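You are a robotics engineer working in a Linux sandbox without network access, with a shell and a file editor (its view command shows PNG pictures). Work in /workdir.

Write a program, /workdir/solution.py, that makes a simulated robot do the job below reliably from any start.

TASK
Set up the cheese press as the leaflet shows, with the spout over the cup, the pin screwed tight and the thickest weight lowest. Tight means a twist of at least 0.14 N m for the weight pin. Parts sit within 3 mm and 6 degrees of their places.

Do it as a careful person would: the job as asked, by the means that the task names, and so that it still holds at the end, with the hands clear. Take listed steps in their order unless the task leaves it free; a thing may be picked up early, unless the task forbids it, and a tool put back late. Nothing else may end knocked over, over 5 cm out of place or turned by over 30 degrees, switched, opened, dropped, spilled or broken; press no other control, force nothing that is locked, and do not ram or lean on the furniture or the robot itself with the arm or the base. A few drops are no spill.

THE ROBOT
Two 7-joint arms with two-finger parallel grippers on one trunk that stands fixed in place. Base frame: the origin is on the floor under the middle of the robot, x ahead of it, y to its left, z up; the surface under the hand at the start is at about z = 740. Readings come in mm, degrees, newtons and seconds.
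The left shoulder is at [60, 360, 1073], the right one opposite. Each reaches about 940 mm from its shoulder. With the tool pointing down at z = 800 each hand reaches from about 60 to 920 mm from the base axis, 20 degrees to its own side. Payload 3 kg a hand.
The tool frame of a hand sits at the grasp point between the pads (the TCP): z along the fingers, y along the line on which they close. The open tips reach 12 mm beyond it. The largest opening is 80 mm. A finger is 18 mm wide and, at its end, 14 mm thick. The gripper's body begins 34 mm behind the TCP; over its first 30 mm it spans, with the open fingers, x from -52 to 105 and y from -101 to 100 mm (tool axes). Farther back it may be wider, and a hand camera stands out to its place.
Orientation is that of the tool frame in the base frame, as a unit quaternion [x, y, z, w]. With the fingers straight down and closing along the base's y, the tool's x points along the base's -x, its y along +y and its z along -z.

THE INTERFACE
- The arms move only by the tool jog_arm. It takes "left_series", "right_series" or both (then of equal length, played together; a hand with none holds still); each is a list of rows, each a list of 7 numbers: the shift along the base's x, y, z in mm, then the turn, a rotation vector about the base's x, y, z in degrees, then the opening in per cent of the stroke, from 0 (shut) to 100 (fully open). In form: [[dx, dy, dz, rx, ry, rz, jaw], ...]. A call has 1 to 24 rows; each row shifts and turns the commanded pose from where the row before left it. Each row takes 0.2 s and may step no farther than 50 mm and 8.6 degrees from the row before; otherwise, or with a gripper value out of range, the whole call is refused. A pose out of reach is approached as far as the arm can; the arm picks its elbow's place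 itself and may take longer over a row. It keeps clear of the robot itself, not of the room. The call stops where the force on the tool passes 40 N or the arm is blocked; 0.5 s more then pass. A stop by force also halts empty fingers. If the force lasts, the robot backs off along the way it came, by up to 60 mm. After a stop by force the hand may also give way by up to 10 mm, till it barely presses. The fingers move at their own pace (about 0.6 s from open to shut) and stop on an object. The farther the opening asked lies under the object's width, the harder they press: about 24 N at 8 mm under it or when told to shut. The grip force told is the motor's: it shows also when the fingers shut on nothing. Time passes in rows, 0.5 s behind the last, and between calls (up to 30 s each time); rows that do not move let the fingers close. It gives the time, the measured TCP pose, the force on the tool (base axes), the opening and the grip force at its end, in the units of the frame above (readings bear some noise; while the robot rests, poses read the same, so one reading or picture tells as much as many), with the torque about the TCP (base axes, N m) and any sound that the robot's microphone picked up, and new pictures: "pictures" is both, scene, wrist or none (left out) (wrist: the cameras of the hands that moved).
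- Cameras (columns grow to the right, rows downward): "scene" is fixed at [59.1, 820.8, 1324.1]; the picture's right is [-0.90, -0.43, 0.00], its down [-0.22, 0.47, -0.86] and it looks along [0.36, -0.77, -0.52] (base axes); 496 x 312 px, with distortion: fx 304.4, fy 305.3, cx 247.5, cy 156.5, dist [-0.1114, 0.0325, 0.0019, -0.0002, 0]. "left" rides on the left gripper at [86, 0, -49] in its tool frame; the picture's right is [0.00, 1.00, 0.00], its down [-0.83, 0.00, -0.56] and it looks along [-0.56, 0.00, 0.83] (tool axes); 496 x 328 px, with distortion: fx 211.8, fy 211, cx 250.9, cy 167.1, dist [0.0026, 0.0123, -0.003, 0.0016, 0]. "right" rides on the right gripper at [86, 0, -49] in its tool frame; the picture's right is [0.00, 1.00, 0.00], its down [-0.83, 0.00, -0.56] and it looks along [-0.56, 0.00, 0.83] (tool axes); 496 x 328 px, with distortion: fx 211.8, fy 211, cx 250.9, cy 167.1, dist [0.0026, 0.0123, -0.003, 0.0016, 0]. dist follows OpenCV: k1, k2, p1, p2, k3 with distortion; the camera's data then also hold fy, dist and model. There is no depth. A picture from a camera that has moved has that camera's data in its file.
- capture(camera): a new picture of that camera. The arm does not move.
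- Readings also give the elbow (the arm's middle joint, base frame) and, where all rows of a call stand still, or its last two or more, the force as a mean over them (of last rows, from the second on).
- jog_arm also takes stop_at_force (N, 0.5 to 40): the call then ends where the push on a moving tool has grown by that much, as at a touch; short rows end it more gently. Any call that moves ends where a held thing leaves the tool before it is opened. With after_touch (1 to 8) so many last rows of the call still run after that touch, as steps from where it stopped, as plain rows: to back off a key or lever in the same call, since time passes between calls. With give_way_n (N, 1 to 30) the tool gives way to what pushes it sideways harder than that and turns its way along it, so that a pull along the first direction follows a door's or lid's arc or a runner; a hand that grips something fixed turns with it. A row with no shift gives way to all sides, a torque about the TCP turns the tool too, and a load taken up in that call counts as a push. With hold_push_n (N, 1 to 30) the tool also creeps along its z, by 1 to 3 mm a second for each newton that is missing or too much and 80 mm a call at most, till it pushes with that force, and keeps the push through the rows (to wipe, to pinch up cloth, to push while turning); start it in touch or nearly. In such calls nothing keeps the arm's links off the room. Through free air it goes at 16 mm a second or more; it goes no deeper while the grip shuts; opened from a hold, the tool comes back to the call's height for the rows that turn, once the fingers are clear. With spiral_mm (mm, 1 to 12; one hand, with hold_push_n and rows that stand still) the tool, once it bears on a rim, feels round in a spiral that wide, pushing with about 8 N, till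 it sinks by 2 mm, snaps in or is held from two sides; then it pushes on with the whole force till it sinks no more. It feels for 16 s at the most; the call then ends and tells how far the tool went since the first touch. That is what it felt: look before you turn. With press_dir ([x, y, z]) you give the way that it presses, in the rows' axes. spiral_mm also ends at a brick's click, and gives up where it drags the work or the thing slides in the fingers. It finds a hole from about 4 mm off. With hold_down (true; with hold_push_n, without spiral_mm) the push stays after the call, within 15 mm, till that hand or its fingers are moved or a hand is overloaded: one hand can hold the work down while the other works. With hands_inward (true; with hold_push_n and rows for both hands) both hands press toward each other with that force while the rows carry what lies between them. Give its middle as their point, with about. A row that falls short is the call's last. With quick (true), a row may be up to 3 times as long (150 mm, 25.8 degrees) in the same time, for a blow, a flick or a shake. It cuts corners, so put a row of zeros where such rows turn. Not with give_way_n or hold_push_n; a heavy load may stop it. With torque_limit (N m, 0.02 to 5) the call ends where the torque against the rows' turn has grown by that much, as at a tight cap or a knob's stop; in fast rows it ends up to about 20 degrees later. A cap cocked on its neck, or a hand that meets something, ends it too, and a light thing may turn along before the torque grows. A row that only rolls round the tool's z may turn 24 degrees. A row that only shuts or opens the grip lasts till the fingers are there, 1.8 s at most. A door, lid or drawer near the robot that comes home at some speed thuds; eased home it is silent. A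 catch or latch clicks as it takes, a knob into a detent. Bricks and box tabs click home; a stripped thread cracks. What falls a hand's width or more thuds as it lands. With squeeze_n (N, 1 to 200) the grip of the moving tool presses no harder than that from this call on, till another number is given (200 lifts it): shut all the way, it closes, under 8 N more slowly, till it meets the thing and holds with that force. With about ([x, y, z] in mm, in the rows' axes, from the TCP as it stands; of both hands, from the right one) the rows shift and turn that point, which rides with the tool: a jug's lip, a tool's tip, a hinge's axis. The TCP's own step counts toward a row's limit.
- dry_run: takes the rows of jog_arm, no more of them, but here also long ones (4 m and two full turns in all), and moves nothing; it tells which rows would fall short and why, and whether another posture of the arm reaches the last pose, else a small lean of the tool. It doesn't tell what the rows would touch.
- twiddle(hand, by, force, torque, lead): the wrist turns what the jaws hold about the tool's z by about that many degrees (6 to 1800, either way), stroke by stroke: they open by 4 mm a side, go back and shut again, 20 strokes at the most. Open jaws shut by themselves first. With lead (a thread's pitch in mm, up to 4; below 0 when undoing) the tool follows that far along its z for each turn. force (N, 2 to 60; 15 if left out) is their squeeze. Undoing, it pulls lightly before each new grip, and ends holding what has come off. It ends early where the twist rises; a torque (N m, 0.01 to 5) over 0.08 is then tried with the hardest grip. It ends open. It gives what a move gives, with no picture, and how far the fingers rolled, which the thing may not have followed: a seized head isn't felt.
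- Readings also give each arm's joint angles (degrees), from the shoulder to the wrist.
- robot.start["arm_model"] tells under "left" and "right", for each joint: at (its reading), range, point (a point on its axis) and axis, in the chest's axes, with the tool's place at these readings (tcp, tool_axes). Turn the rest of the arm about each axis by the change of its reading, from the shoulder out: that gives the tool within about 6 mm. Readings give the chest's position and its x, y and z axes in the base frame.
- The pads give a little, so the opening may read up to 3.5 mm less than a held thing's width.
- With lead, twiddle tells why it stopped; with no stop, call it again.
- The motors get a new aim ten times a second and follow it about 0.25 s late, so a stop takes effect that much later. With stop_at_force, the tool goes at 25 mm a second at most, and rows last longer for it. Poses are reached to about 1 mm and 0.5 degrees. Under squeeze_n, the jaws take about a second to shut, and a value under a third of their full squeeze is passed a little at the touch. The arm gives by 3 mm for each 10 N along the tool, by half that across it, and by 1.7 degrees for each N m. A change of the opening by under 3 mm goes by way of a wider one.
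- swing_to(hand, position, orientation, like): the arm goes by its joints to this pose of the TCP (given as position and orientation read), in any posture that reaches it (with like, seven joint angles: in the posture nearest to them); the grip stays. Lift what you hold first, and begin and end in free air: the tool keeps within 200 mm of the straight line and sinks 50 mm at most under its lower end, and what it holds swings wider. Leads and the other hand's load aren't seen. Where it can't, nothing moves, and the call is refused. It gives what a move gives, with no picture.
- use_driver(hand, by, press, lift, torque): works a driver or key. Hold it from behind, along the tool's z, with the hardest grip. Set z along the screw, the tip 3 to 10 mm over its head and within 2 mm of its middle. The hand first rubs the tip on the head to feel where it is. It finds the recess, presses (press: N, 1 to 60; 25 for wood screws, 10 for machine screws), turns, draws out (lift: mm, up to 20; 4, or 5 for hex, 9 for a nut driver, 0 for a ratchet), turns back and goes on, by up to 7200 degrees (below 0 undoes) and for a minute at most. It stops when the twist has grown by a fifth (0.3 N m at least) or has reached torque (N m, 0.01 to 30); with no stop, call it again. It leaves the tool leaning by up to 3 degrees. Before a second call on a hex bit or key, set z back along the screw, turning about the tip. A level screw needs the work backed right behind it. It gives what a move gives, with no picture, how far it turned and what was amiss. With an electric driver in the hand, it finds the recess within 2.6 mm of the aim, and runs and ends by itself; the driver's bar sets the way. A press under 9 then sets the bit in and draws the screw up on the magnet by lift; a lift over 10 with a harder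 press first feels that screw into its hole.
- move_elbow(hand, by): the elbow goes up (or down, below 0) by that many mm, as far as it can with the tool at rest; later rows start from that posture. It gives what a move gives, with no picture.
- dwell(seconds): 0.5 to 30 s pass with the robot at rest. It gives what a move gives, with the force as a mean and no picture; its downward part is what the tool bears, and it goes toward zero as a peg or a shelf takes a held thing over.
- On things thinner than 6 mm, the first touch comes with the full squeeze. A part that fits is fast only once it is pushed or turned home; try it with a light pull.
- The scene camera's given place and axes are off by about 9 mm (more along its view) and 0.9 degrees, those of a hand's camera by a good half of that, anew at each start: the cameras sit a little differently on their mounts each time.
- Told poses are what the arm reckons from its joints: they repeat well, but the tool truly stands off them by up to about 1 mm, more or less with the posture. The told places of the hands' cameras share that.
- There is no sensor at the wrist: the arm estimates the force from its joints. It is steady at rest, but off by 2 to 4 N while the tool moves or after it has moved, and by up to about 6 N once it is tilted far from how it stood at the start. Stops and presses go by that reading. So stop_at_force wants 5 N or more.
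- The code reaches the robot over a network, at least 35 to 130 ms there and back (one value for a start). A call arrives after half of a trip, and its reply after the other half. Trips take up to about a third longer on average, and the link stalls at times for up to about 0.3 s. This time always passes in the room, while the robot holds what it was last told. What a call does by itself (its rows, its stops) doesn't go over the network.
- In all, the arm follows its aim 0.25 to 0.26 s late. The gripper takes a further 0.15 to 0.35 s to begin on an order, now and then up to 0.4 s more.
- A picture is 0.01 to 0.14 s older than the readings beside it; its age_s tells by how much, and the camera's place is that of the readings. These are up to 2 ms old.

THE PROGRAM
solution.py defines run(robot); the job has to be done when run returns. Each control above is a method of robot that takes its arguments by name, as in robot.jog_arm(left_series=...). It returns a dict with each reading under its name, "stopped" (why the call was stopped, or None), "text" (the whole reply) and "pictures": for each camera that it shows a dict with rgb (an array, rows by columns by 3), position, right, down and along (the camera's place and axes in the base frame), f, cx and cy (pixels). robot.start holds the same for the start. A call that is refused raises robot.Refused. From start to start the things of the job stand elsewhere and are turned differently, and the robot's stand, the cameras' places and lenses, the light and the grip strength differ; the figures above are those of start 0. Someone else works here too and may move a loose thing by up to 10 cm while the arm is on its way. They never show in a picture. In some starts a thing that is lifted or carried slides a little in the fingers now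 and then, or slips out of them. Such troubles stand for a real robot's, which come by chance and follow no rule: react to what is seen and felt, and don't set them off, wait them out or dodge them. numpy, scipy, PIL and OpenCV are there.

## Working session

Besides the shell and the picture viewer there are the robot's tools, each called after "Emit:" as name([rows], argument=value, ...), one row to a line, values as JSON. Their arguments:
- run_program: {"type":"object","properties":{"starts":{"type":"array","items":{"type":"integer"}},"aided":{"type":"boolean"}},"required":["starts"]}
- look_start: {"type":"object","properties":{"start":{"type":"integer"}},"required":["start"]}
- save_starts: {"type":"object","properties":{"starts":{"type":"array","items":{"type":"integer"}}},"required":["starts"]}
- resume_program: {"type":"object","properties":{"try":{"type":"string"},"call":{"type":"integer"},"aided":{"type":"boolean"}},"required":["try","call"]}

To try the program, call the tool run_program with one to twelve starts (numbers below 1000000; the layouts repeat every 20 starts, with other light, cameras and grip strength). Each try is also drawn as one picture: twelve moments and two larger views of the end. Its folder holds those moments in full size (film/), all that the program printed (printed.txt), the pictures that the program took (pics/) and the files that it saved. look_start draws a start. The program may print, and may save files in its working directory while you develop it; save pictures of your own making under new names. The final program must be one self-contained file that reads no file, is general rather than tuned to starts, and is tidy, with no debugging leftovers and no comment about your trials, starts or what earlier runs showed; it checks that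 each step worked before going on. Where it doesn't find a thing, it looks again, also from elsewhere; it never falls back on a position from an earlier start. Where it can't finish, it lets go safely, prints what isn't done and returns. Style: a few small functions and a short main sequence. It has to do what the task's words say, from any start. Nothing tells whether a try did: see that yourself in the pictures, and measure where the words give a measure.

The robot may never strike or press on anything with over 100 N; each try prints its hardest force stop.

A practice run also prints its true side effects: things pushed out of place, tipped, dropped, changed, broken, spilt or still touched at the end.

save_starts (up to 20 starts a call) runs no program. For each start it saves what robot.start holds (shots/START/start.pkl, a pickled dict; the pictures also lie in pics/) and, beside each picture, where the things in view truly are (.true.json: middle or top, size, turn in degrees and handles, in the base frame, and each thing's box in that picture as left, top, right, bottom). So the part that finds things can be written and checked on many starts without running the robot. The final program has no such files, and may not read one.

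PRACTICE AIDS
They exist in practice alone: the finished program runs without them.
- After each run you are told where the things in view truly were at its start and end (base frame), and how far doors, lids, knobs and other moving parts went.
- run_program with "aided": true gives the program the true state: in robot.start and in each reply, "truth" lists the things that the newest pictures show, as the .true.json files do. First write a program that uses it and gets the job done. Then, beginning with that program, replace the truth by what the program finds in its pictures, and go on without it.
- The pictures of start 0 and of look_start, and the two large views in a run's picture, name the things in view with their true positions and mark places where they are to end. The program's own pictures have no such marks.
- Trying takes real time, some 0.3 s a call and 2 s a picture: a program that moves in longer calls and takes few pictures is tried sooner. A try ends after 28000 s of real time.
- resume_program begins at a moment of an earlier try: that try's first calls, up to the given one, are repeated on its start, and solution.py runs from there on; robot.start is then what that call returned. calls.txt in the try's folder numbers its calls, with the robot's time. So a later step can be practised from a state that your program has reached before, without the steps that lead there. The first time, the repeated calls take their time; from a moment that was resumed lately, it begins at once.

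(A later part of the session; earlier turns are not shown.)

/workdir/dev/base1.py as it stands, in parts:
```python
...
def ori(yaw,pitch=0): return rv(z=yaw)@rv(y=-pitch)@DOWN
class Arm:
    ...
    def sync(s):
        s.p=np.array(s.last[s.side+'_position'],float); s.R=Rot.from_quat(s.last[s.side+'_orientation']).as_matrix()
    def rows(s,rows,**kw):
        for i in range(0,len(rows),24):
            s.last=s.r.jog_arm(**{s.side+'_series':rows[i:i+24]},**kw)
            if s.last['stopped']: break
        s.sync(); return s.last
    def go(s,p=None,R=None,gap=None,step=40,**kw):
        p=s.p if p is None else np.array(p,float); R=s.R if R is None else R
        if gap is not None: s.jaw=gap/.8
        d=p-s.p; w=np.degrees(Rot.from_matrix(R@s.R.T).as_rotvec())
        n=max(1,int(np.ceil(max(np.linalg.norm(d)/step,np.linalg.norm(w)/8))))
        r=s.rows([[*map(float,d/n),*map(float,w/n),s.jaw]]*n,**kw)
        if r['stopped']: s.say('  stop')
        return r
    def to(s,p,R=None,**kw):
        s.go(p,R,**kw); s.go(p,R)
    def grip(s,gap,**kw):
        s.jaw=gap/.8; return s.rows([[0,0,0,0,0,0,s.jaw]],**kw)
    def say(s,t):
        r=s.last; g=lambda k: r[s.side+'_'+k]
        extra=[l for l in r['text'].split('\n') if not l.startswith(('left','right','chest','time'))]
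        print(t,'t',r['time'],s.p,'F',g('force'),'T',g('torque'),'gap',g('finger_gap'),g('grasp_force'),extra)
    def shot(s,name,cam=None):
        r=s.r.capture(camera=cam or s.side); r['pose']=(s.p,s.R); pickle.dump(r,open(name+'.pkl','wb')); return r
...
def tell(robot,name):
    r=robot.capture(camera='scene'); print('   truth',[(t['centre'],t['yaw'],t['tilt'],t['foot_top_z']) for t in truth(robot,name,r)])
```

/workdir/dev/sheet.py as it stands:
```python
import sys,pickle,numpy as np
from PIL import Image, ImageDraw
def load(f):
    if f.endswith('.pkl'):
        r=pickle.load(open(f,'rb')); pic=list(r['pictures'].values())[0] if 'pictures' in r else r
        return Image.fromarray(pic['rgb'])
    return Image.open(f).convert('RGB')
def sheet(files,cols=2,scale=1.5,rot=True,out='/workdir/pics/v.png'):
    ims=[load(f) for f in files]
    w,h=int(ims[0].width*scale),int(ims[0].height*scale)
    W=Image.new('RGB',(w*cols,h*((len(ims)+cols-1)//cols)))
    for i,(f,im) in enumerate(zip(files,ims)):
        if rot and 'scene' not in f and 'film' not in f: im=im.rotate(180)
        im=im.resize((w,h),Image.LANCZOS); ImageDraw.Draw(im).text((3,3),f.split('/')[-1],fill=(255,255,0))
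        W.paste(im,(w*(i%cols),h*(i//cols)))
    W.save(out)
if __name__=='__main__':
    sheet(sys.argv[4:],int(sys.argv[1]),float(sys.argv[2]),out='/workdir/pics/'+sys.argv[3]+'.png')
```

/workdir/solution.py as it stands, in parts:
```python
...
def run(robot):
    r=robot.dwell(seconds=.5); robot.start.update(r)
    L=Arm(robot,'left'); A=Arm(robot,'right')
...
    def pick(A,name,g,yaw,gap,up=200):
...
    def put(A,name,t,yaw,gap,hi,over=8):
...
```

```bash
cd /workdir; cut -c1-125 runs/009_start18/printed.txt; tail -1 runs/009_start18/calls.txt; cd runs/009_start18; python3 ../../dev/sheet.py 4 .8 v1 tray_hover.pkl tray_held.pkl tray_over.pkl tray_scene.pkl mould_held.pkl mould_over.pkl fol_over.pkl fol_done.pkl push_over.pkl push_low.pkl plate_over.pkl plate_done.pkl
```

```text
tray grip t 127.8 [545.8 172.4 765.7] F [1.3, 0.5, -1.9] T [-0.08, -0.23, -0.02] gap 2.7 33.8 []
lift t 131.4 [545.9 172.1 975.7] F [0.5, 2.1, -4.4] T [-0.23, -0.32, -0.1] gap 2.7 34.1 []
   truth [([471.0, 180.0, 968.0], -89.0, 0, [957.0, 978.0])]
   truth [([618.0, -11.0, 970.0], -92.0, 0, [959.0, 980.0])]
low t 142.2 [690.4 -22.3 819.5] F [0.8, 1.5, -2.0] T [-0.14, -0.13, -0.1] gap 2.7 34.1 []
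  stop t 145.0 [692.  -23.2 807.6] F [-0.4, 2.9, -1.2] T [-0.25, -0.08, 0.0] gap 2.7 34.4 ["stopped in row 9 (left hand): the
tray down t 146.2 [692.1 -23.2 807.6] F [0.8, 0.1, -0.1] T [0.06, 0.03, 0.1] gap 16.8 0.1 []
   truth [([618.0, -11.0, 800.0], -92.0, 0, [790.0, 810.0])]
   truth [([682.0, 63.0, 854.0], -90.0, 0, [768.0, 940.0]), ([676.0, -87.0, 854.0], -91.0, 0, [768.0, 940.0]), ([593.0, 67.0,
mould grip t 158.2 [444.8 345.4 821. ] F [0.4, 0.2, 0.6] T [0.06, 0.05, 0.05] gap 4.0 34.3 []
lift t 162.0 [ 444.8  345.5 1040.6] F [2.2, 1.2, -5.4] T [-0.13, -0.12, -0.02] gap 4.0 33.9 []
   truth [([404.0, 330.0, 1007.0], -38.0, 1, [966.0, 1048.0])]
   truth [([636.0, -10.0, 1007.0], -40.0, 0, [967.0, 1047.0])]
low t 173.8 [677.9   3.9 892.5] F [1.3, 0.3, -3.8] T [-0.11, -0.25, 0.14] gap 3.8 34.0 []
  stop t 177.8 [677.9   3.4 867. ] F [-0.7, 0.6, -1.6] T [0.02, -0.41, 0.19] gap 3.8 34.1 ["stopped in row 16 (left hand): th
mould down t 179.0 [677.9   3.4 867.2] F [0.4, -1.3, -0.3] T [0.05, -0.27, 0.04] gap 15.8 0.1 []
   truth [([635.0, -10.0, 834.0], -40.0, 0, [794.0, 874.0])]
   truth [([618.0, -11.0, 800.0], -92.0, 0, [790.0, 810.0])]
fol grip t 194.5 [ 404.6 -196.1  772.7] F [0.7, 0.2, 1.6] T [0.08, 0.07, 0.24] gap 23.3 34.3 []
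lift t 196.5 [ 403.1 -196.4 1030.2] F [-0.1, -0.2, 0.7] T [0.02, -0.03, -0.02] gap 23.3 34.3 []
  stop t 206.1 [634.8  -9.6 873.9] F [0.1, 0.4, 2.6] T [-0.05, -0.01, 0.1] gap 23.3 34.1 ["stopped in row 17 (right hand): th
fol down t 207.3 [634.8  -9.6 873.8] F [-0.2, 0.5, 2.1] T [-0.13, 0.02, 0.08] gap 34.2 0.1 []
   truth [([634.0, -10.0, 866.0], 117.0, 0, [849.0, 883.0])]
push grip t 221.3 [ 481.2 -548.7  770.3] F [0.5, 0.4, 0.6] T [0.11, -0.07, -0.01] gap 44.9 34.2 []
lift t 223.3 [ 480.7 -548.2 1028.9] F [0.6, -0.2, 0.4] T [0.08, 0.07, -0.01] gap 44.9 34.2 []
  stop t 233.8 [635.2 -10.  889.3] F [-0.1, -0.3, 3.0] T [0.02, -0.01, -0.03] gap 44.9 34.4 ["stopped in row 17 (right hand):
push down t 235.4 [634.8 -10.8 889.4] F [0.1, -0.2, 2.0] T [-0.06, -0.04, -0.05] gap 58.0 0.1 []
   truth [([635.0, -11.0, 879.0], -37.0, 0, [859.0, 899.0])]
plate grip t 251.8 [636.  236.7 784.1] F [1.1, -0.2, 0.4] T [-0.35, -0.34, 0.31] gap 23.7 33.6 []
lift t 253.8 [ 635.6  236.4 1029. ] F [-0.7, -0.1, -4.9] T [-0.08, -0.31, 0.04] gap 23.7 34.2 []
  stop t 263.7 [634.  -10.1 925.9] F [1.2, 0.2, -3.2] T [-0.01, -0.08, 0.08] gap 23.7 33.8 ["stopped in row 22 (left hand): t
plate down t 264.9 [634.1 -10.1 926. ] F [0.9, 1.1, -1.0] T [-0.07, -0.12, 0.04] gap 39.9 0.1 []
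   truth [([634.0, -11.0, 922.0], -93.0, 0, [899.0, 945.0])]
   truth [([682.0, 63.0, 854.0], -90.0, 0, [768.0, 940.0]), ([676.0, -87.0, 854.0], -91.0, 0, [768.0, 940.0]), ([593.0, 67.0,
217 269.6 s jog_arm
```

View /workdir/pics/v1.png

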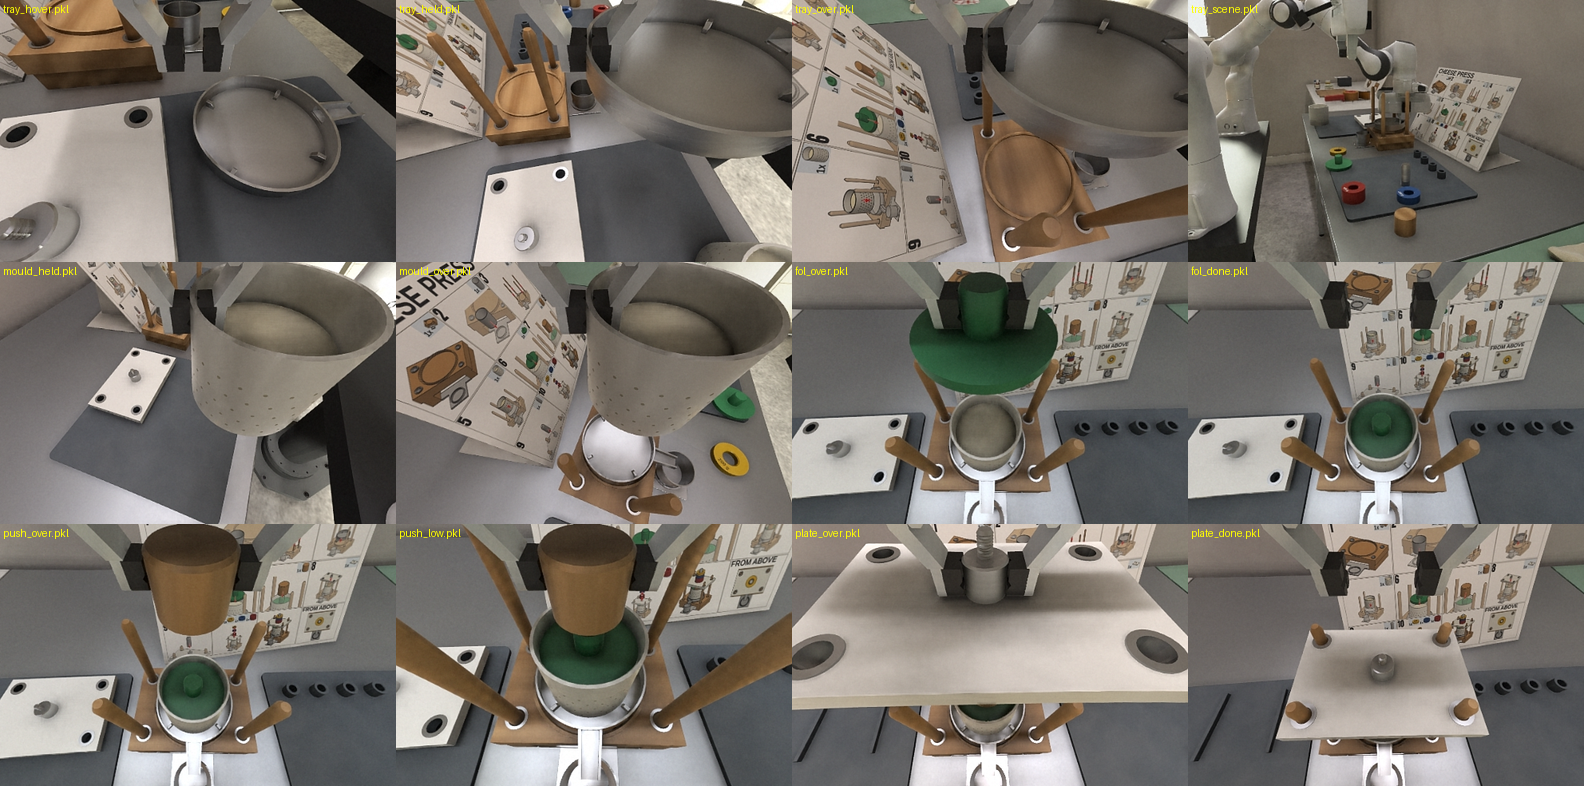

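```bash
cd /workdir; cat dev/base1.py > solution.py; cat >> solution.py <<'E'
def run(robot):
    r=robot.dwell(seconds=.5); robot.start.update(r)
    L=Arm(robot,'left'); A=Arm(robot,'right')
    by=-2.1; c=np.array([634.2,-10.5,740])
    def pick(A,name,g,yaw,gap,up=200):
        g=np.array(g,float); A.go([*A.p[:2],1050]); A.go([*g[:2],1050],ori(yaw),gap=gap); A.to(g+[0,0,70]); A.shot(name+'_hover'); A.to(g+[0,0,30]); A.go(g,step=5,stop_at_force=6); A.grip(0); A.say(name+' grip')
        A.go([*g[:2],1050]); A.say('lift'); A.shot(name+'_held')
    def put(A,name,t,yaw,gap,hi,over=8):
        A.to([*t[:2],1050],ori(yaw)); A.shot(name+'_over'); A.to(t+[0,0,hi]); A.shot(name+'_low'); A.go(t-[0,0,over],step=3,stop_at_force=8); A.say(name+' down')
        if gap: A.grip(gap); A.go([*A.p[:2],1050]); A.shot(name+'_done')
    pick(A,'pin',[553,-375,748+44],0,44); put(A,'pin',c+[0,0,192+44],by,0,25); tell(robot,'weight pin')
    for i in range(4):
        A.last=robot.twiddle(hand='right',by=360,force=20,torque=0.25,lead=1.5); A.sync(); A.say('tw'); print(list(A.last.keys())[-6:]); tell(robot,'weight pin'); A.shot(f'tw{i}')
E
```

```text
(no output)
```

Emit:
resume_program(try="runs/009_start18", call=217, aided=true)

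```text
start 18: the program ran to its end; ended at 406 s after 32 calls; force stops 0; side effects: none; picture: runs/010_start18/film.png
truly, at the start (base frame, mm): press base middle [600.0, -9.0, 767.0], turned -92.0 degrees; guide post middle [667.0, -202.0, 834.0], turned -90.0 degrees; guide post middle [667.0, -257.0, 834.0], turned -90.0 degrees; guide post middle [667.0, -312.0, 834.0], turned -90.0 degrees; guide post middle [667.0, -367.0, 834.0], turned -90.0 degrees; drip tray middle [470.0, 182.0, 758.0], turned -89.0 degrees; filled cheese mould middle [402.0, 330.0, 788.0], turned -38.0 degrees; mould follower middle [404.0, -196.0, 765.0], turned 119.0 degrees; pusher block middle [481.0, -549.0, 760.0], turned -35.0 degrees; press plate middle [636.0, 237.0, 780.0], turned -89.0 degrees; thick weight middle [405.0, -401.0, 763.0], turned -72.0 degrees; medium weight middle [532.0, -446.0, 757.0], turned -85.0 degrees; thin weight middle [424.0, -64.0, 746.0], turned 138.0 degrees; whey cup middle [767.0, -472.0, 761.0], turned -47.0 degrees; weight pin middle [553.0, -375.0, 777.0], turned -9.0 degrees; parts board middle [546.0, 281.0, 748.0], turned -89.0 degrees
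truly, at the end (base frame, mm): press base middle [600.0, -9.0, 767.0], turned -92.0 degrees; guide post middle [683.0, 62.0, 854.0], turned -88.0 degrees; guide post middle [674.0, -88.0, 854.0], turned -83.0 degrees; guide post middle [593.0, 67.0, 854.0], turned -82.0 degrees; guide post middle [585.0, -83.0, 854.0], turned -88.0 degrees; drip tray middle [479.0, 179.0, 758.0], turned -89.0 degrees; filled cheese mould middle [634.0, -10.0, 830.0], turned -42.0 degrees; pusher block middle [635.0, -11.0, 875.0], turned -38.0 degrees; press plate middle [633.0, -11.0, 918.0], turned -94.0 degrees; thick weight middle [405.0, -401.0, 763.0], turned -72.0 degrees; medium weight middle [532.0, -446.0, 757.0], turned -85.0 degrees; thin weight middle [424.0, -64.0, 746.0], turned 138.0 degrees; whey cup middle [531.0, -7.0, 765.0], turned -47.0 degrees; weight pin middle [633.0, -11.0, 960.0], turned -12.0 degrees; leaflet middle [862.0, -143.0, 873.0], turned -82.0 degrees; parts board middle [546.0, 281.0, 748.0], turned -89.0 degrees
pin grip t 280.7 [ 553.  -374.9  791.4] F [0.7, 1.2, 2.1] T [-0.11, 0.05, 0.12] gap 23.1 34.4 []
lift t 282.8 [ 552.7 -375.3 1049.2] F [0.4, 0.3, 0.2] T [-0.04, -0.06, 0.03] gap 23.1 34.2 []
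  stop t 290.9 [634.  -10.2 979.9] F [0.4, 0.8, 1.8] T [-0.1, 0.16, 0.14] gap 23.1 33.7 ["stopped in row 10 (right hand): the force on the tool changed by as much as was asked; the commanded pose now lies on the row's line, as far along as the tool got"]
pin down t 290.9 [634.  -10.2 979.9] F [0.4, 0.8, 1.8] T [-0.1, 0.16, 0.14] gap 23.1 33.7 ["stopped in row 10 (right hand): the force on the tool changed by as much as was asked; the commanded pose now lies on the row's line, as far along as the tool got"]
   truth [([635.0, -10.0, 965.0], -11.0, 0, [936.0, 995.0])]
tw t 319.1 [633.6 -10.8 979. ] F [0.7, 0.1, 2.7] T [-0.04, 0.06, 0.05] gap 36.3 0.1 ['fingers rolled: 360.0', 'strokes: 3']
['chest position', 'chest axes', 'fingers rolled', 'strokes', 'truth', 'pictures']
   truth [([634.0, -11.0, 964.0], -11.0, 0, [935.0, 993.0])]
tw t 348.1 [634.  -11.  977.8] F [0.1, 1.0, 1.9] T [-0.17, 0.04, -0.07] gap 37.4 0.2 ['fingers rolled: 360.0', 'strokes: 3']
['chest position', 'chest axes', 'fingers rolled', 'strokes', 'truth', 'pictures']
   truth [([633.0, -11.0, 963.0], -11.0, 0, [934.0, 992.0])]
tw t 376.9 [633.6 -11.5 976.9] F [0.8, -0.1, 0.8] T [0.07, 0.02, 0.01] gap 37.4 0.1 ['fingers rolled: 360.0', 'strokes: 3']
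['chest position', 'chest axes', 'fingers rolled', 'strokes', 'truth', 'pictures']
   truth [([634.0, -11.0, 962.0], -12.0, 0, [933.0, 991.0])]
tw t 405.5 [633.4 -11.6 976.5] F [0.0, 1.3, 1.7] T [-0.18, 0.02, 0.07] gap 37.4 0.3 ['fingers rolled: 360.0', 'strokes: 3']
['chest position', 'chest axes', 'fingers rolled', 'strokes', 'truth', 'pictures']
   truth [([633.0, -11.0, 960.0], -12.0, 0, [931.0, 989.0])]
```

```bash
cd /workdir; ls runs/010_start18/film; head -3 runs/010_start18/calls.txt; sed -n '98,112p' runs/010_start18/calls.txt | tr '\n' ';'; echo; sed -n '98,112p' runs/009_start18/calls.txt | tr '\n' ';'; tail -1 runs/010_start18/calls.txt; cat dev/base1.py > solution.py; cat >> solution.py <<'E'
def run(robot):
    r=robot.dwell(seconds=.5); robot.start.update(r)
    L=Arm(robot,'left'); A=Arm(robot,'right')
    by=-2.1; c=np.array([633.5,-11,740])
    def pick(A,name,g,yaw,gap,up=200):
        g=np.array(g,float); A.go([*A.p[:2],1050]); A.go([*g[:2],1050],ori(yaw),gap=gap); A.to(g+[0,0,70]); A.shot(name+'_hover'); A.to(g+[0,0,30]); A.go(g,step=5,stop_at_force=6); A.grip(0); A.say(name+' grip')
        A.go([*g[:2],1050]); A.shot(name+'_held')
    def put(A,name,t,yaw,gap,hi,over=8):
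        A.to([*t[:2],1050],ori(yaw)); A.shot(name+'_over'); A.to(t+[0,0,hi]); A.shot(name+'_low'); A.go(t-[0,0,over],step=3,stop_at_force=8); A.say(name+' down')
        if gap: A.grip(gap); A.go([*A.p[:2],1050]); A.shot(name+'_done')
    for i in range(2):
        A.last=robot.twiddle(hand='right',by=1800,force=20,torque=0.25,lead=1.25); A.sync(); A.say('tw'); print({k:A.last[k] for k in list(A.last.keys())[19:-2]},A.last['stopped']); tell(robot,'weight pin'); A.shot(f'tw{i}')
    A.grip(0); A.say('shut')
    A.rows([[0,0,0,0,0,-1.5,0]]*20,torque_limit=.25); A.say('twist')
    A.grip(40); A.go(A.p+[0,0,60])
    pick(A,'thick',[405,-401,748+20],0,76); put(A,'thick',c+[0,0,169+20],0,70,85); tell(robot,'thick weight')
E
```

```text
00_114s.png
01_128s.png
02_151s.png
03_175s.png
04_196s.png
05_218s.png
06_263s.png
07_291s.png
08_319s.png
09_348s.png
10_405s.png
11_406s.png
1 1.6 s jog_arm
2 4.0 s jog_arm
3 5.6 s jog_arm
98 114.0 s jog_arm;99 114.1 s capture;100 115.2 s dwell;101 117.5 s jog_arm;102 120.7 s jog_arm;103 122.3 s jog_arm;104 123.1 s jog_arm;105 123.2 s capture;106 124.2 s jog_arm;107 125.0 s jog_arm;108 126.6 s jog_arm;109 127.8 s jog_arm;110 129.2 s jog_arm;111 131.1 s jog_arm;112 131.2 s capture;
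98 114.0 s jog_arm;99 114.1 s capture;100 115.2 s dwell;101 117.5 s jog_arm;102 120.7 s jog_arm;103 122.3 s jog_arm;104 123.1 s jog_arm;105 123.2 s capture;106 124.2 s jog_arm;107 125.0 s jog_arm;108 126.6 s jog_arm;109 127.8 s jog_arm;110 129.2 s jog_arm;111 131.4 s jog_arm;112 131.5 s capture;249 405.7 s capture
```

Emit:
resume_program(try="runs/010_start18", call=249, aided=true)

```text
start 18: the program ran to its end; ended at 512 s after 33 calls; force stops 0; side effects: none; picture: runs/011_start18/film.png
truly, at the start (base frame, mm): press base middle [600.0, -9.0, 767.0], turned -92.0 degrees; guide post middle [667.0, -202.0, 834.0], turned -90.0 degrees; guide post middle [667.0, -257.0, 834.0], turned -90.0 degrees; guide post middle [667.0, -312.0, 834.0], turned -90.0 degrees; guide post middle [667.0, -367.0, 834.0], turned -90.0 degrees; drip tray middle [470.0, 182.0, 758.0], turned -89.0 degrees; filled cheese mould middle [402.0, 330.0, 788.0], turned -38.0 degrees; mould follower middle [404.0, -196.0, 765.0], turned 119.0 degrees; pusher block middle [481.0, -549.0, 760.0], turned -35.0 degrees; press plate middle [636.0, 237.0, 780.0], turned -89.0 degrees; thick weight middle [405.0, -401.0, 763.0], turned -72.0 degrees; medium weight middle [532.0, -446.0, 757.0], turned -85.0 degrees; thin weight middle [424.0, -64.0, 746.0], turned 138.0 degrees; whey cup middle [767.0, -472.0, 761.0], turned -47.0 degrees; weight pin middle [553.0, -375.0, 777.0], turned -9.0 degrees; parts board middle [546.0, 281.0, 748.0], turned -89.0 degrees
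truly, at the end (base frame, mm): press base middle [600.0, -9.0, 767.0], turned -92.0 degrees; guide post middle [684.0, 62.0, 854.0], turned -81.0 degrees; guide post middle [674.0, -88.0, 854.0], turned -81.0 degrees; guide post middle [594.0, 67.0, 854.0], turned -81.0 degrees; guide post middle [584.0, -82.0, 854.0], turned -81.0 degrees; drip tray middle [479.0, 179.0, 758.0], turned -89.0 degrees; filled cheese mould middle [634.0, -10.0, 830.0], turned -42.0 degrees; pusher block middle [635.0, -11.0, 875.0], turned -38.0 degrees; press plate middle [634.0, -10.0, 918.0], turned -95.0 degrees; thick weight middle [633.0, -11.0, 924.0], turned -73.0 degrees; medium weight middle [532.0, -446.0, 757.0], turned -85.0 degrees; thin weight middle [424.0, -64.0, 746.0], turned 138.0 degrees; whey cup middle [531.0, -7.0, 765.0], turned -47.0 degrees; weight pin middle [634.0, -11.0, 958.0], turned -14.0 degrees; leaflet middle [862.0, -143.0, 873.0], turned -82.0 degrees; parts board middle [546.0, 281.0, 748.0], turned -89.0 degrees
tw t 466.4 [633.  -11.5 975.2] F [1.4, 0.8, 2.2] T [-0.15, 0.25, 0.06] gap 36.5 0.0 ['fingers rolled: 723.0', 'strokes: 6', 'stopped: the twist at the wrist rose to the torque asked for']
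{'right_joint angles': [19.6, 26.6, 13.4, 97.0, -6.8, 56.3, -4.1], 'right_elbow': [254.0, -270.0, 1319.9], 'chest position': [0.1, -0.0, 1073.0], 'chest axes': [[1.0, 0.0, 0.0], [0.0, 1.0, 0.0], [0.0, 0.0, 1.0]], 'fingers rolled': 723.0, 'strokes': 6} the twist at the wrist rose to the torque asked for
   truth [([634.0, -11.0, 958.0], -13.0, 0, [929.0, 987.0])]
tw t 479.1 [633.1 -11.7 975.5] F [2.0, 0.2, 1.2] T [-0.1, 0.08, -0.03] gap 37.6 0.1 ['fingers rolled: 9.0', 'strokes: 2', 'stopped: the twist at the wrist rose to the torque asked for']
{'right_joint angles': [21.2, 26.3, 11.6, 97.3, -6.1, 56.0, 6.7], 'right_elbow': [251.8, -267.8, 1321.2], 'chest position': [0.1, -0.0, 1073.0], 'chest axes': [[1.0, 0.0, 0.0], [0.0, 1.0, 0.0], [0.0, 0.0, 1.0]], 'fingers rolled': 9.0, 'strokes': 2} the twist at the wrist rose to the torque asked for
   truth [([634.0, -11.0, 958.0], -11.0, 0, [929.0, 987.0])]
shut t 480.5 [633.1 -11.7 975.5] F [1.7, -0.1, 1.2] T [-0.1, 0.06, -0.04] gap 23.3 33.5 []
twist t 481.9 [633.  -11.2 975.5] F [0.4, 0.2, 0.5] T [-0.11, 0.11, 0.09] gap 23.3 34.6 ['stopped in row 5 (right hand): the torque grew by the amount asked; the commanded pose is now the measured one']
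thick grip t 495.9 [ 405.2 -401.   767.9] F [-0.2, 1.2, 1.7] T [-0.24, 0.15, -0.05] gap 56.5 34.2 []
  stop t 509.5 [633.4 -10.7 952.9] F [1.2, -0.4, -2.1] T [-0.08, 0.16, 0.12] gap 56.5 33.5 ["stopped in row 24 (right hand): the force on the tool changed by as much as was asked; the commanded pose now lies on the row's line, as far along as the tool got"]
thick down t 509.5 [633.4 -10.7 952.9] F [1.2, -0.4, -2.1] T [-0.08, 0.16, 0.12] gap 56.5 33.5 ["stopped in row 24 (right hand): the force on the tool changed by as much as was asked; the commanded pose now lies on the row's line, as far along as the tool got"]
   truth [([633.0, -11.0, 924.0], -73.0, 0, [909.0, 939.0])]
```

```bash
cd /workdir; cut -c1-330 runs/011_start18/printed.txt
```

```text
tw t 466.4 [633.  -11.5 975.2] F [1.4, 0.8, 2.2] T [-0.15, 0.25, 0.06] gap 36.5 0.0 ['fingers rolled: 723.0', 'strokes: 6', 'stopped: the twist at the wrist rose to the torque asked for']
{'right_joint angles': [19.6, 26.6, 13.4, 97.0, -6.8, 56.3, -4.1], 'right_elbow': [254.0, -270.0, 1319.9], 'chest position': [0.1, -0.0, 1073.0], 'chest axes': [[1.0, 0.0, 0.0], [0.0, 1.0, 0.0], [0.0, 0.0, 1.0]], 'fingers rolled': 723.0, 'strokes': 6} the twist at the wrist rose to the torque asked for
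   truth [([634.0, -11.0, 958.0], -13.0, 0, [929.0, 987.0])]
tw t 479.1 [633.1 -11.7 975.5] F [2.0, 0.2, 1.2] T [-0.1, 0.08, -0.03] gap 37.6 0.1 ['fingers rolled: 9.0', 'strokes: 2', 'stopped: the twist at the wrist rose to the torque asked for']
{'right_joint angles': [21.2, 26.3, 11.6, 97.3, -6.1, 56.0, 6.7], 'right_elbow': [251.8, -267.8, 1321.2], 'chest position': [0.1, -0.0, 1073.0], 'chest axes': [[1.0, 0.0, 0.0], [0.0, 1.0, 0.0], [0.0, 0.0, 1.0]], 'fingers rolled': 9.0, 'strokes': 2} the twist at the wrist rose to the torque asked for
   truth [([634.0, -11.0, 958.0], -11.0, 0, [929.0, 987.0])]
shut t 480.5 [633.1 -11.7 975.5] F [1.7, -0.1, 1.2] T [-0.1, 0.06, -0.04] gap 23.3 33.5 []
twist t 481.9 [633.  -11.2 975.5] F [0.4, 0.2, 0.5] T [-0.11, 0.11, 0.09] gap 23.3 34.6 ['stopped in row 5 (right hand): the torque grew by the amount asked; the commanded pose is now the measured one']
thick grip t 495.9 [ 405.2 -401.   767.9] F [-0.2, 1.2, 1.7] T [-0.24, 0.15, -0.05] gap 56.5 34.2 []
  stop t 509.5 [633.4 -10.7 952.9] F [1.2, -0.4, -2.1] T [-0.08, 0.16, 0.12] gap 56.5 33.5 ["stopped in row 24 (right hand): the force on the tool changed by as much as was asked; the commanded pose now lies on the row's line, as far along as the tool got"]
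thick down t 509.5 [633.4 -10.7 952.9] F [1.2, -0.4, -2.1] T [-0.08, 0.16, 0.12] gap 56.5 33.5 ["stopped in row 24 (right hand): the force on the tool changed by as much as was asked; the commanded pose now lies on the row's line, as far along as the tool got"]
   truth [([633.0, -11.0, 924.0], -73.0, 0, [909.0, 939.0])]
```

View /workdir/runs/011_start18/film.png

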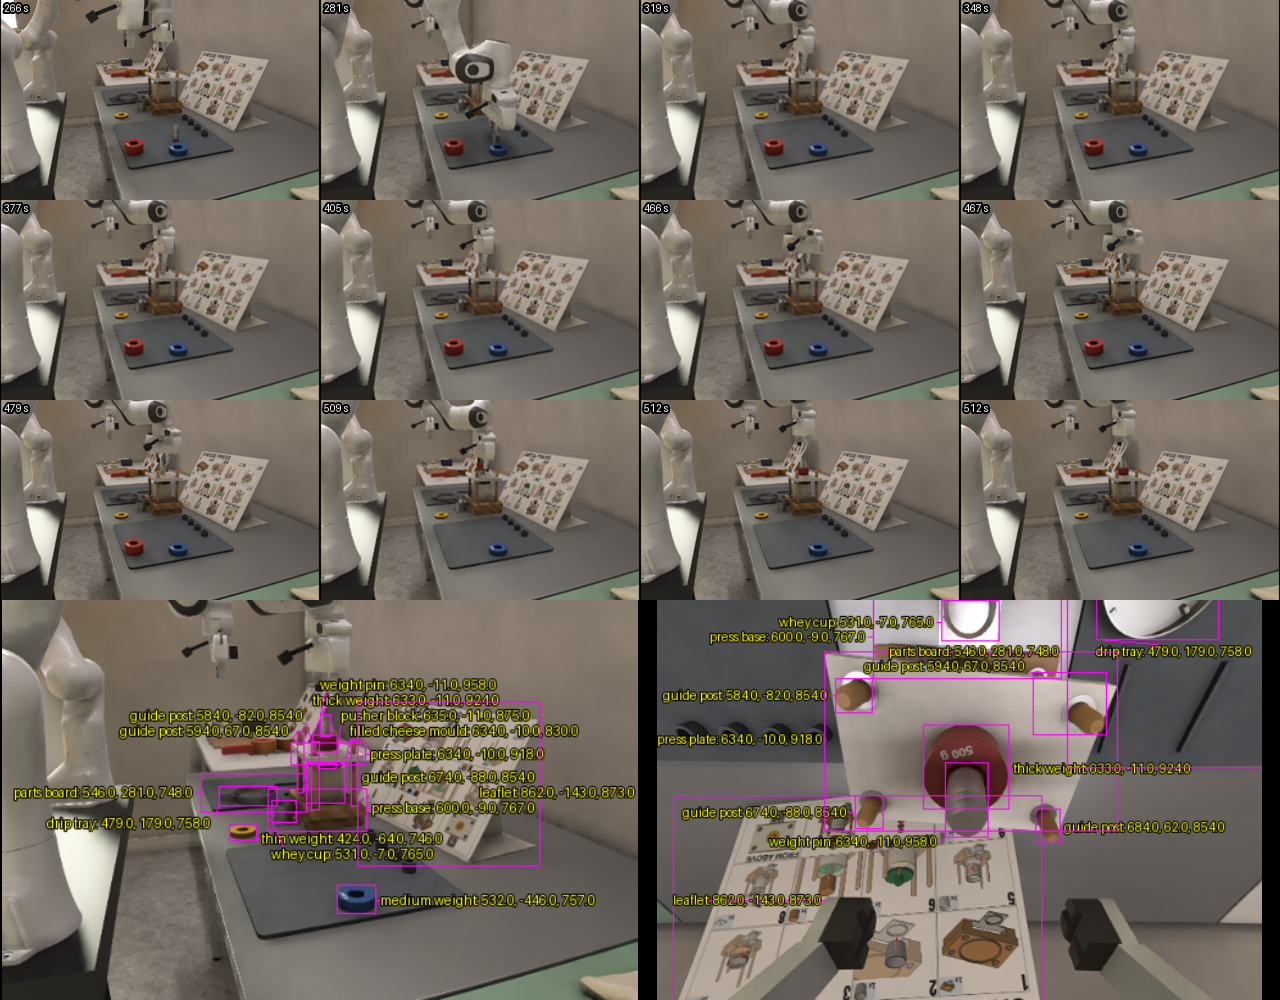

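```bash
cd /workdir
mkdir -p src; cat > src/a_geometry.py <<'E'
"""Sets up the cheese press in the order of its leaflet.

Lengths are in mm and angles in degrees; a pose is a 4 x 4 matrix. The wrist cameras find the
parts by matching their shapes to edges. Grips and paths are chosen against the same shapes.
"""
import itertools

import cv2
import numpy as np
from scipy.spatial.transform import Rotation

UP = np.array([0., 0., 1.])
DOWN = np.diag([-1., 1., -1., 1.])      # the tool with its fingers straight down
TABLE = 740.


class Trouble(Exception):
    """A step went wrong and has to be looked at again."""


# ---------------------------------------------------------------- geometry

def shift(x=0., y=0., z=0.):
    pose = np.eye(4)
    pose[:3, 3] = x, y, z
    return pose


def turn(x=0., y=0., z=0.):
    pose = np.eye(4)
    pose[:3, :3] = Rotation.from_rotvec([x, y, z], degrees=True).as_matrix()
    return pose


def nudge(step):
    """The pose for three shifts and a rotation vector."""
    return shift(*step[:3]) @ turn(*step[3:])


def rotvec(pose):
    return Rotation.from_matrix(pose[..., :3, :3]).as_rotvec(degrees=True)


def inverse(pose):
    return np.linalg.inv(pose)


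def moved(pose, points):
    """Points (..., n, 3) carried by poses (..., 4, 4)."""
    return points @ np.swapaxes(pose[..., :3, :3], -1, -2) + pose[..., None, :3, 3]


def unit(vectors):
    return vectors / (np.linalg.norm(vectors, axis=-1, keepdims=True) + 1e-9)


def wrapped(angle, period=360.):
    return (angle + period / 2) % period - period / 2


def heading(pose):
    """The turn about the vertical, told by the pose's y axis."""
    return np.degrees(np.arctan2(-pose[..., 0, 1], pose[..., 1, 1]))


def tilt(pose):
    return np.degrees(np.arccos(np.clip(pose[2, 2], -1, 1)))


def levelled(pose):
    return shift(*pose[:3, 3]) @ turn(z=heading(pose))


def spread(start, end, step):
    """Points along a line, at most one step apart, without its ends."""
    start, end = np.array(start, float), np.array(end, float)
    count = max(1, int(np.ceil(np.linalg.norm(end - start) / step)))
    return start + (np.arange(count)[:, None] + .5) / count * (end - start)


def circle(radius, z, step):
    count = max(12, int(2 * np.pi * radius / step))
    angles = np.arange(count) * 2 * np.pi / count
    return np.stack([radius * np.cos(angles), radius * np.sin(angles), np.full(count, float(z))], 1)


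def box_skin(box, step):
    """Points on the faces of a box (x0, x1, y0, y1, z0, z1)."""
    axes = [np.linspace(a, b, int(np.ceil((b - a) / step)) + 1) for a, b in zip(box[::2], box[1::2])]
    grid = np.stack(np.meshgrid(*axes, indexing='ij'), -1)
    skin = np.ones(grid.shape[:3], bool)
    skin[1:-1, 1:-1, 1:-1] = False
    return grid[skin]


def box_distance(box, points):
    low, high = np.array(box[::2]), np.array(box[1::2])
    beyond = np.maximum(low - points, points - high)
    return np.linalg.norm(np.maximum(beyond, 0), axis=-1) + np.minimum(beyond.max(-1), 0)


E
cat > src/c_arm.py <<'E'
# ---------------------------------------------------------------- arms

def hand_boxes(gap):
    """The hand in its tool frame: fingers, body, side block, camera, its stalk and the wrist's lug."""
    inner = gap / 2
    fingers = [(-9, 9, inner, inner + 14, -9, 12), (-10, 10, inner + 4, inner + 21, -21, -9),
               (-10, 10, inner + 10, inner + 27, -34, -21)]
    fingers += [(x0, x1, -y1, -y0, z0, z1) for x0, x1, y0, y1, z0, z1 in fingers]
    return fingers + [(-22, 22, -102, 102, -64, -34), (-30, 30, -103, 103, -110, -64),
                      (-52, -22, -16, 16, -83, -45), (78, 111, -14, 14, -84, -50),
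                      (30, 80, -5, 5, -100, -72), (-38, 38, -90, -20, -150, -110)]


def hand_points(gap):
    boxes = hand_boxes(gap)
    wrist = [circle(44, z, 7) for z in (-110, -125, -140, -160)]
    return np.vstack([box_skin(box, 4 if i < 2 or 2 < i < 5 else 8) for i, box in enumerate(boxes)] + wrist)


class Arm:
    """One arm: its readings, its moves, its reach and its camera."""

    def __init__(self, robot, side):
        self.robot, self.side = robot, side
        self.sign = 1 if side == 'left' else -1
        model = robot.start['arm_model'][side]
        chest = np.array(robot.start['chest position'])
        self.home, self.limits = np.array(model['at']), np.array(model['range'])
        self.pivots, self.axes = np.array(model['point']) + chest, unit(np.array(model['axis']))
        self.home_tool = shift(*(model['tcp'] + chest))
        self.home_tool[:3, :3] = Rotation.from_matrix(np.transpose(model['tool_axes'])).as_matrix()
        self.shoulder = self.pivots[0]
        self.mount = np.eye(4)          # the camera's true place on its mount
        self.opening = 80.
        self.load = None                # the thing held
        self.grasp = None               # its pose in the tool frame
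        self.read(robot.start)

    def read(self, reply):
        self.pose = shift(*reply[self.side + '_position'])
        self.pose[:3, :3] = Rotation.from_quat(reply[self.side + '_orientation']).as_matrix()
        self.gap = reply[self.side + '_finger_gap']
        if self.load:
            self.load.pose = self.pose @ self.grasp
        return reply

    def chain(self, joints):
        """The joints' places and axes and the tool's poses for rows of joint angles."""
        pose = np.tile(np.eye(4), (len(joints), 1, 1))
        pivots, axes = [], []
        for pivot, axis, angles in zip(self.pivots, self.axes, (joints - self.home).T):
            pivots.append(moved(pose, pivot[None])[:, 0])
            axes.append(pose[:, :3, :3] @ axis)
            step = np.tile(np.eye(4), (len(joints), 1, 1))
            step[:, :3, :3] = Rotation.from_rotvec(angles[:, None] * axis, degrees=True).as_matrix()
            step[:, :3, 3] = pivot - step[:, :3, :3] @ pivot
            pose = pose @ step
        return np.stack(pivots, 1), np.stack(axes, 1), pose @ self.home_tool

    def bearing(self, pose):
        """The direction from the shoulder, and the tool's roll from it within the wrist's range."""
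        offset = pose[..., :2, 3] - self.shoulder[:2]
        direction = np.degrees(np.arctan2(offset[..., 1], offset[..., 0]))
        return direction, wrapped(heading(pose) - direction + 45 * self.sign) - 45 * self.sign

    def postures(self, poses):
        """For tool poses, with the elbow up: the degrees to spare (below 0: out of reach) and the wrist's places."""
        direction, roll = self.bearing(poses)
        joints = np.tile([0., 25, 0, 105, 0, 55, 0], (len(poses), 1))
        joints[:, 0], joints[:, 6] = -self.sign * direction, self.sign * roll
        free = [0, 1, 3, 4, 5, 6]
        for _ in range(25):
            pivots, axes, tool = self.chain(joints)
            miss = np.hstack([(poses - tool)[:, :3, 3] / 300, np.radians(rotvec(poses @ inverse(tool)))])
            lever = np.cross(axes, tool[:, None, :3, 3] - pivots) / 300
            jacobian = np.concatenate([lever, axes], 2)[:, free]
            step = np.linalg.solve(jacobian @ jacobian.transpose(0, 2, 1) + 1e-3 * np.eye(6), jacobian @ miss[..., None])
            joints[:, free] += np.clip(np.degrees(step[..., 0]), -15, 15)
        low = np.maximum(self.limits[:, 0] + 8, [-180, -90, -180, 36, -100, 6, -360])
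        high = np.minimum(self.limits[:, 1] - [8, 8, 8, 2, 8, 8, 12], [180, 90, 180, 180, 100, 180, 360])
        spare = np.minimum(joints - low, high - joints).min(1)
        spare[np.abs(miss).max(1) > .005] = -1
        wrist, across = pivots[:, 5], axes[:, 5]
        places = [wrist, wrist + 45 * across, wrist - 45 * across, wrist + .25 * (pivots[:, 3] - wrist),
                  (wrist + moved(tool, np.array([[0, 0, -207.]]))[:, 0]) / 2]
        return spare, np.stack(places, 1)

    def jog(self, rows, **options):
        """Plays rows of shifts and turns; tells why they were stopped, if they were."""
        rows = [[*map(float, row), self.opening / .8] for row in rows]
        for first in range(0, len(rows), 24):
            reply = self.read(self.robot.jog_arm(**{self.side + '_series': rows[first:first + 24]}, **options))
            if reply['stopped']:
                return reply['stopped']
        return None

    def follow(self, poses, pace=40., **options):
        """Moves through poses at so many mm a row."""
        rows, last = [], self.pose
        for pose in poses:
            step = np.r_[(pose - last)[:3, 3], rotvec(pose @ inverse(last))]
            count = int(np.ceil(max(np.linalg.norm(step[:3]) / pace, np.linalg.norm(step[3:]) / 8, .1)))
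            rows += [step / count] * count
            last = pose
        return self.jog(rows, **options)

    def set_opening(self, opening):
        self.opening = min(80., opening)
        self.jog([np.zeros(6)])

    def route(self, start, goal, height):
        """Poses from start to goal: up to the height, round the shoulder, and down."""
        ends = np.array([start, goal])
        direction, roll = self.bearing(ends)
        radius = np.linalg.norm(ends[:, :2, 3] - self.shoulder[:2], axis=1)
        lean = [turn(z=-heading(end)) @ shift(*-end[:3, 3]) @ end for end in ends]
        change = rotvec(lean[1] @ inverse(lean[0]))
        count = int(max(np.linalg.norm((goal - start)[:3, 3]) / 30, abs(np.diff(direction + roll)[0]) / 7,
                        np.linalg.norm(change) / 6)) + 1
        table = np.array([direction, roll, radius, np.maximum(ends[:, 2, 3], height)]).T
        across = []
        for part in np.linspace(0, 1, count + 1):
            angle, spin, distance, z = table[0] + part * (table[1] - table[0])
            across.append(shift(*self.shoulder[:2], z) @ turn(z=angle) @ shift(distance) @ turn(z=spin)
                          @ turn(*part * change) @ lean[0])
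        rise = [shift(z=z) @ start for z in np.arange(0, table[0, 3] - start[2, 3], 30)]
        sink = [shift(z=z) @ goal for z in np.arange(0, table[1, 3] - goal[2, 3], 30)]
        return np.array(rise + across + sink[::-1])


E
cat > dev/t_ik.py <<'E'
import pickle,types,time
exec(open('/workdir/src/a_geometry.py').read()+open('/workdir/src/c_arm.py').read())
np.set_printoptions(precision=1,suppress=True,linewidth=200)
rb=types.SimpleNamespace(start=pickle.load(open('/workdir/shots/13/start.pkl','rb')))
for side in('left','right'):
    A=Arm(rb,side); print(side,len(hand_points(40)))
    for z in (760,930,1100):
      for pitch in(-30,0,15,30,45):
        xs=np.arange(200,1000,10); P=np.array([shift(x,A.sign*360,z)@turn(y=-pitch)@DOWN for x in xs]); t=time.time()
        sp,w=A.postures(P); ok=xs[sp>0]; print(z,pitch,(ok.min()-60,ok.max()-60,len(ok)) if len(ok) else None,end=' | ')
      print(round(time.time()-t,3))
    P=np.array([shift(550,A.sign*360,800)@turn(z=y)@DOWN for y in range(-180,180,20)]); print(A.postures(P)[0])
E
python3 dev/t_ik.py | sed 's/np.int64//g'
```

```text
left 2884
760 -30 ((180), (680), 51) | 760 0 ((400), (790), 40) | 760 15 ((620), (840), 23) | 760 30 ((790), (870), 9) | 760 45 None | 0.011
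930 -30 ((190), (680), 50) | 930 0 ((310), (800), 50) | 930 15 ((360), (850), 50) | 930 30 ((680), (890), 22) | 930 45 ((870), (920), 6) | 0.011
1100 -30 ((140), (640), 51) | 1100 0 ((140), (760), 63) | 1100 15 ((240), (820), 59) | 1100 30 ((340), (870), 54) | 1100 45 ((720), (910), 20) | 0.011
[ 14.4  14.4  14.4  14.4  14.4  14.4  14.4  14.4  14.4  14.4  14.4  14.4  14.4  14.4   7.  -13.  -19.    1. ]
right 2884
760 -30 ((180), (680), 51) | 760 0 ((400), (790), 40) | 760 15 ((620), (840), 23) | 760 30 ((790), (870), 9) | 760 45 None | 0.011
930 -30 ((190), (680), 50) | 930 0 ((310), (800), 50) | 930 15 ((360), (850), 50) | 930 30 ((680), (890), 22) | 930 45 ((870), (920), 6) | 0.011
1100 -30 ((140), (640), 51) | 1100 0 ((140), (760), 63) | 1100 15 ((240), (820), 59) | 1100 30 ((340), (870), 54) | 1100 45 ((720), (910), 20) | 0.011
[ 14.4   1.  -19.  -13.    7.   14.4  14.4  14.4  14.4  14.4  14.4  14.4  14.4  14.4  14.4  14.4  14.4  14.4]
```

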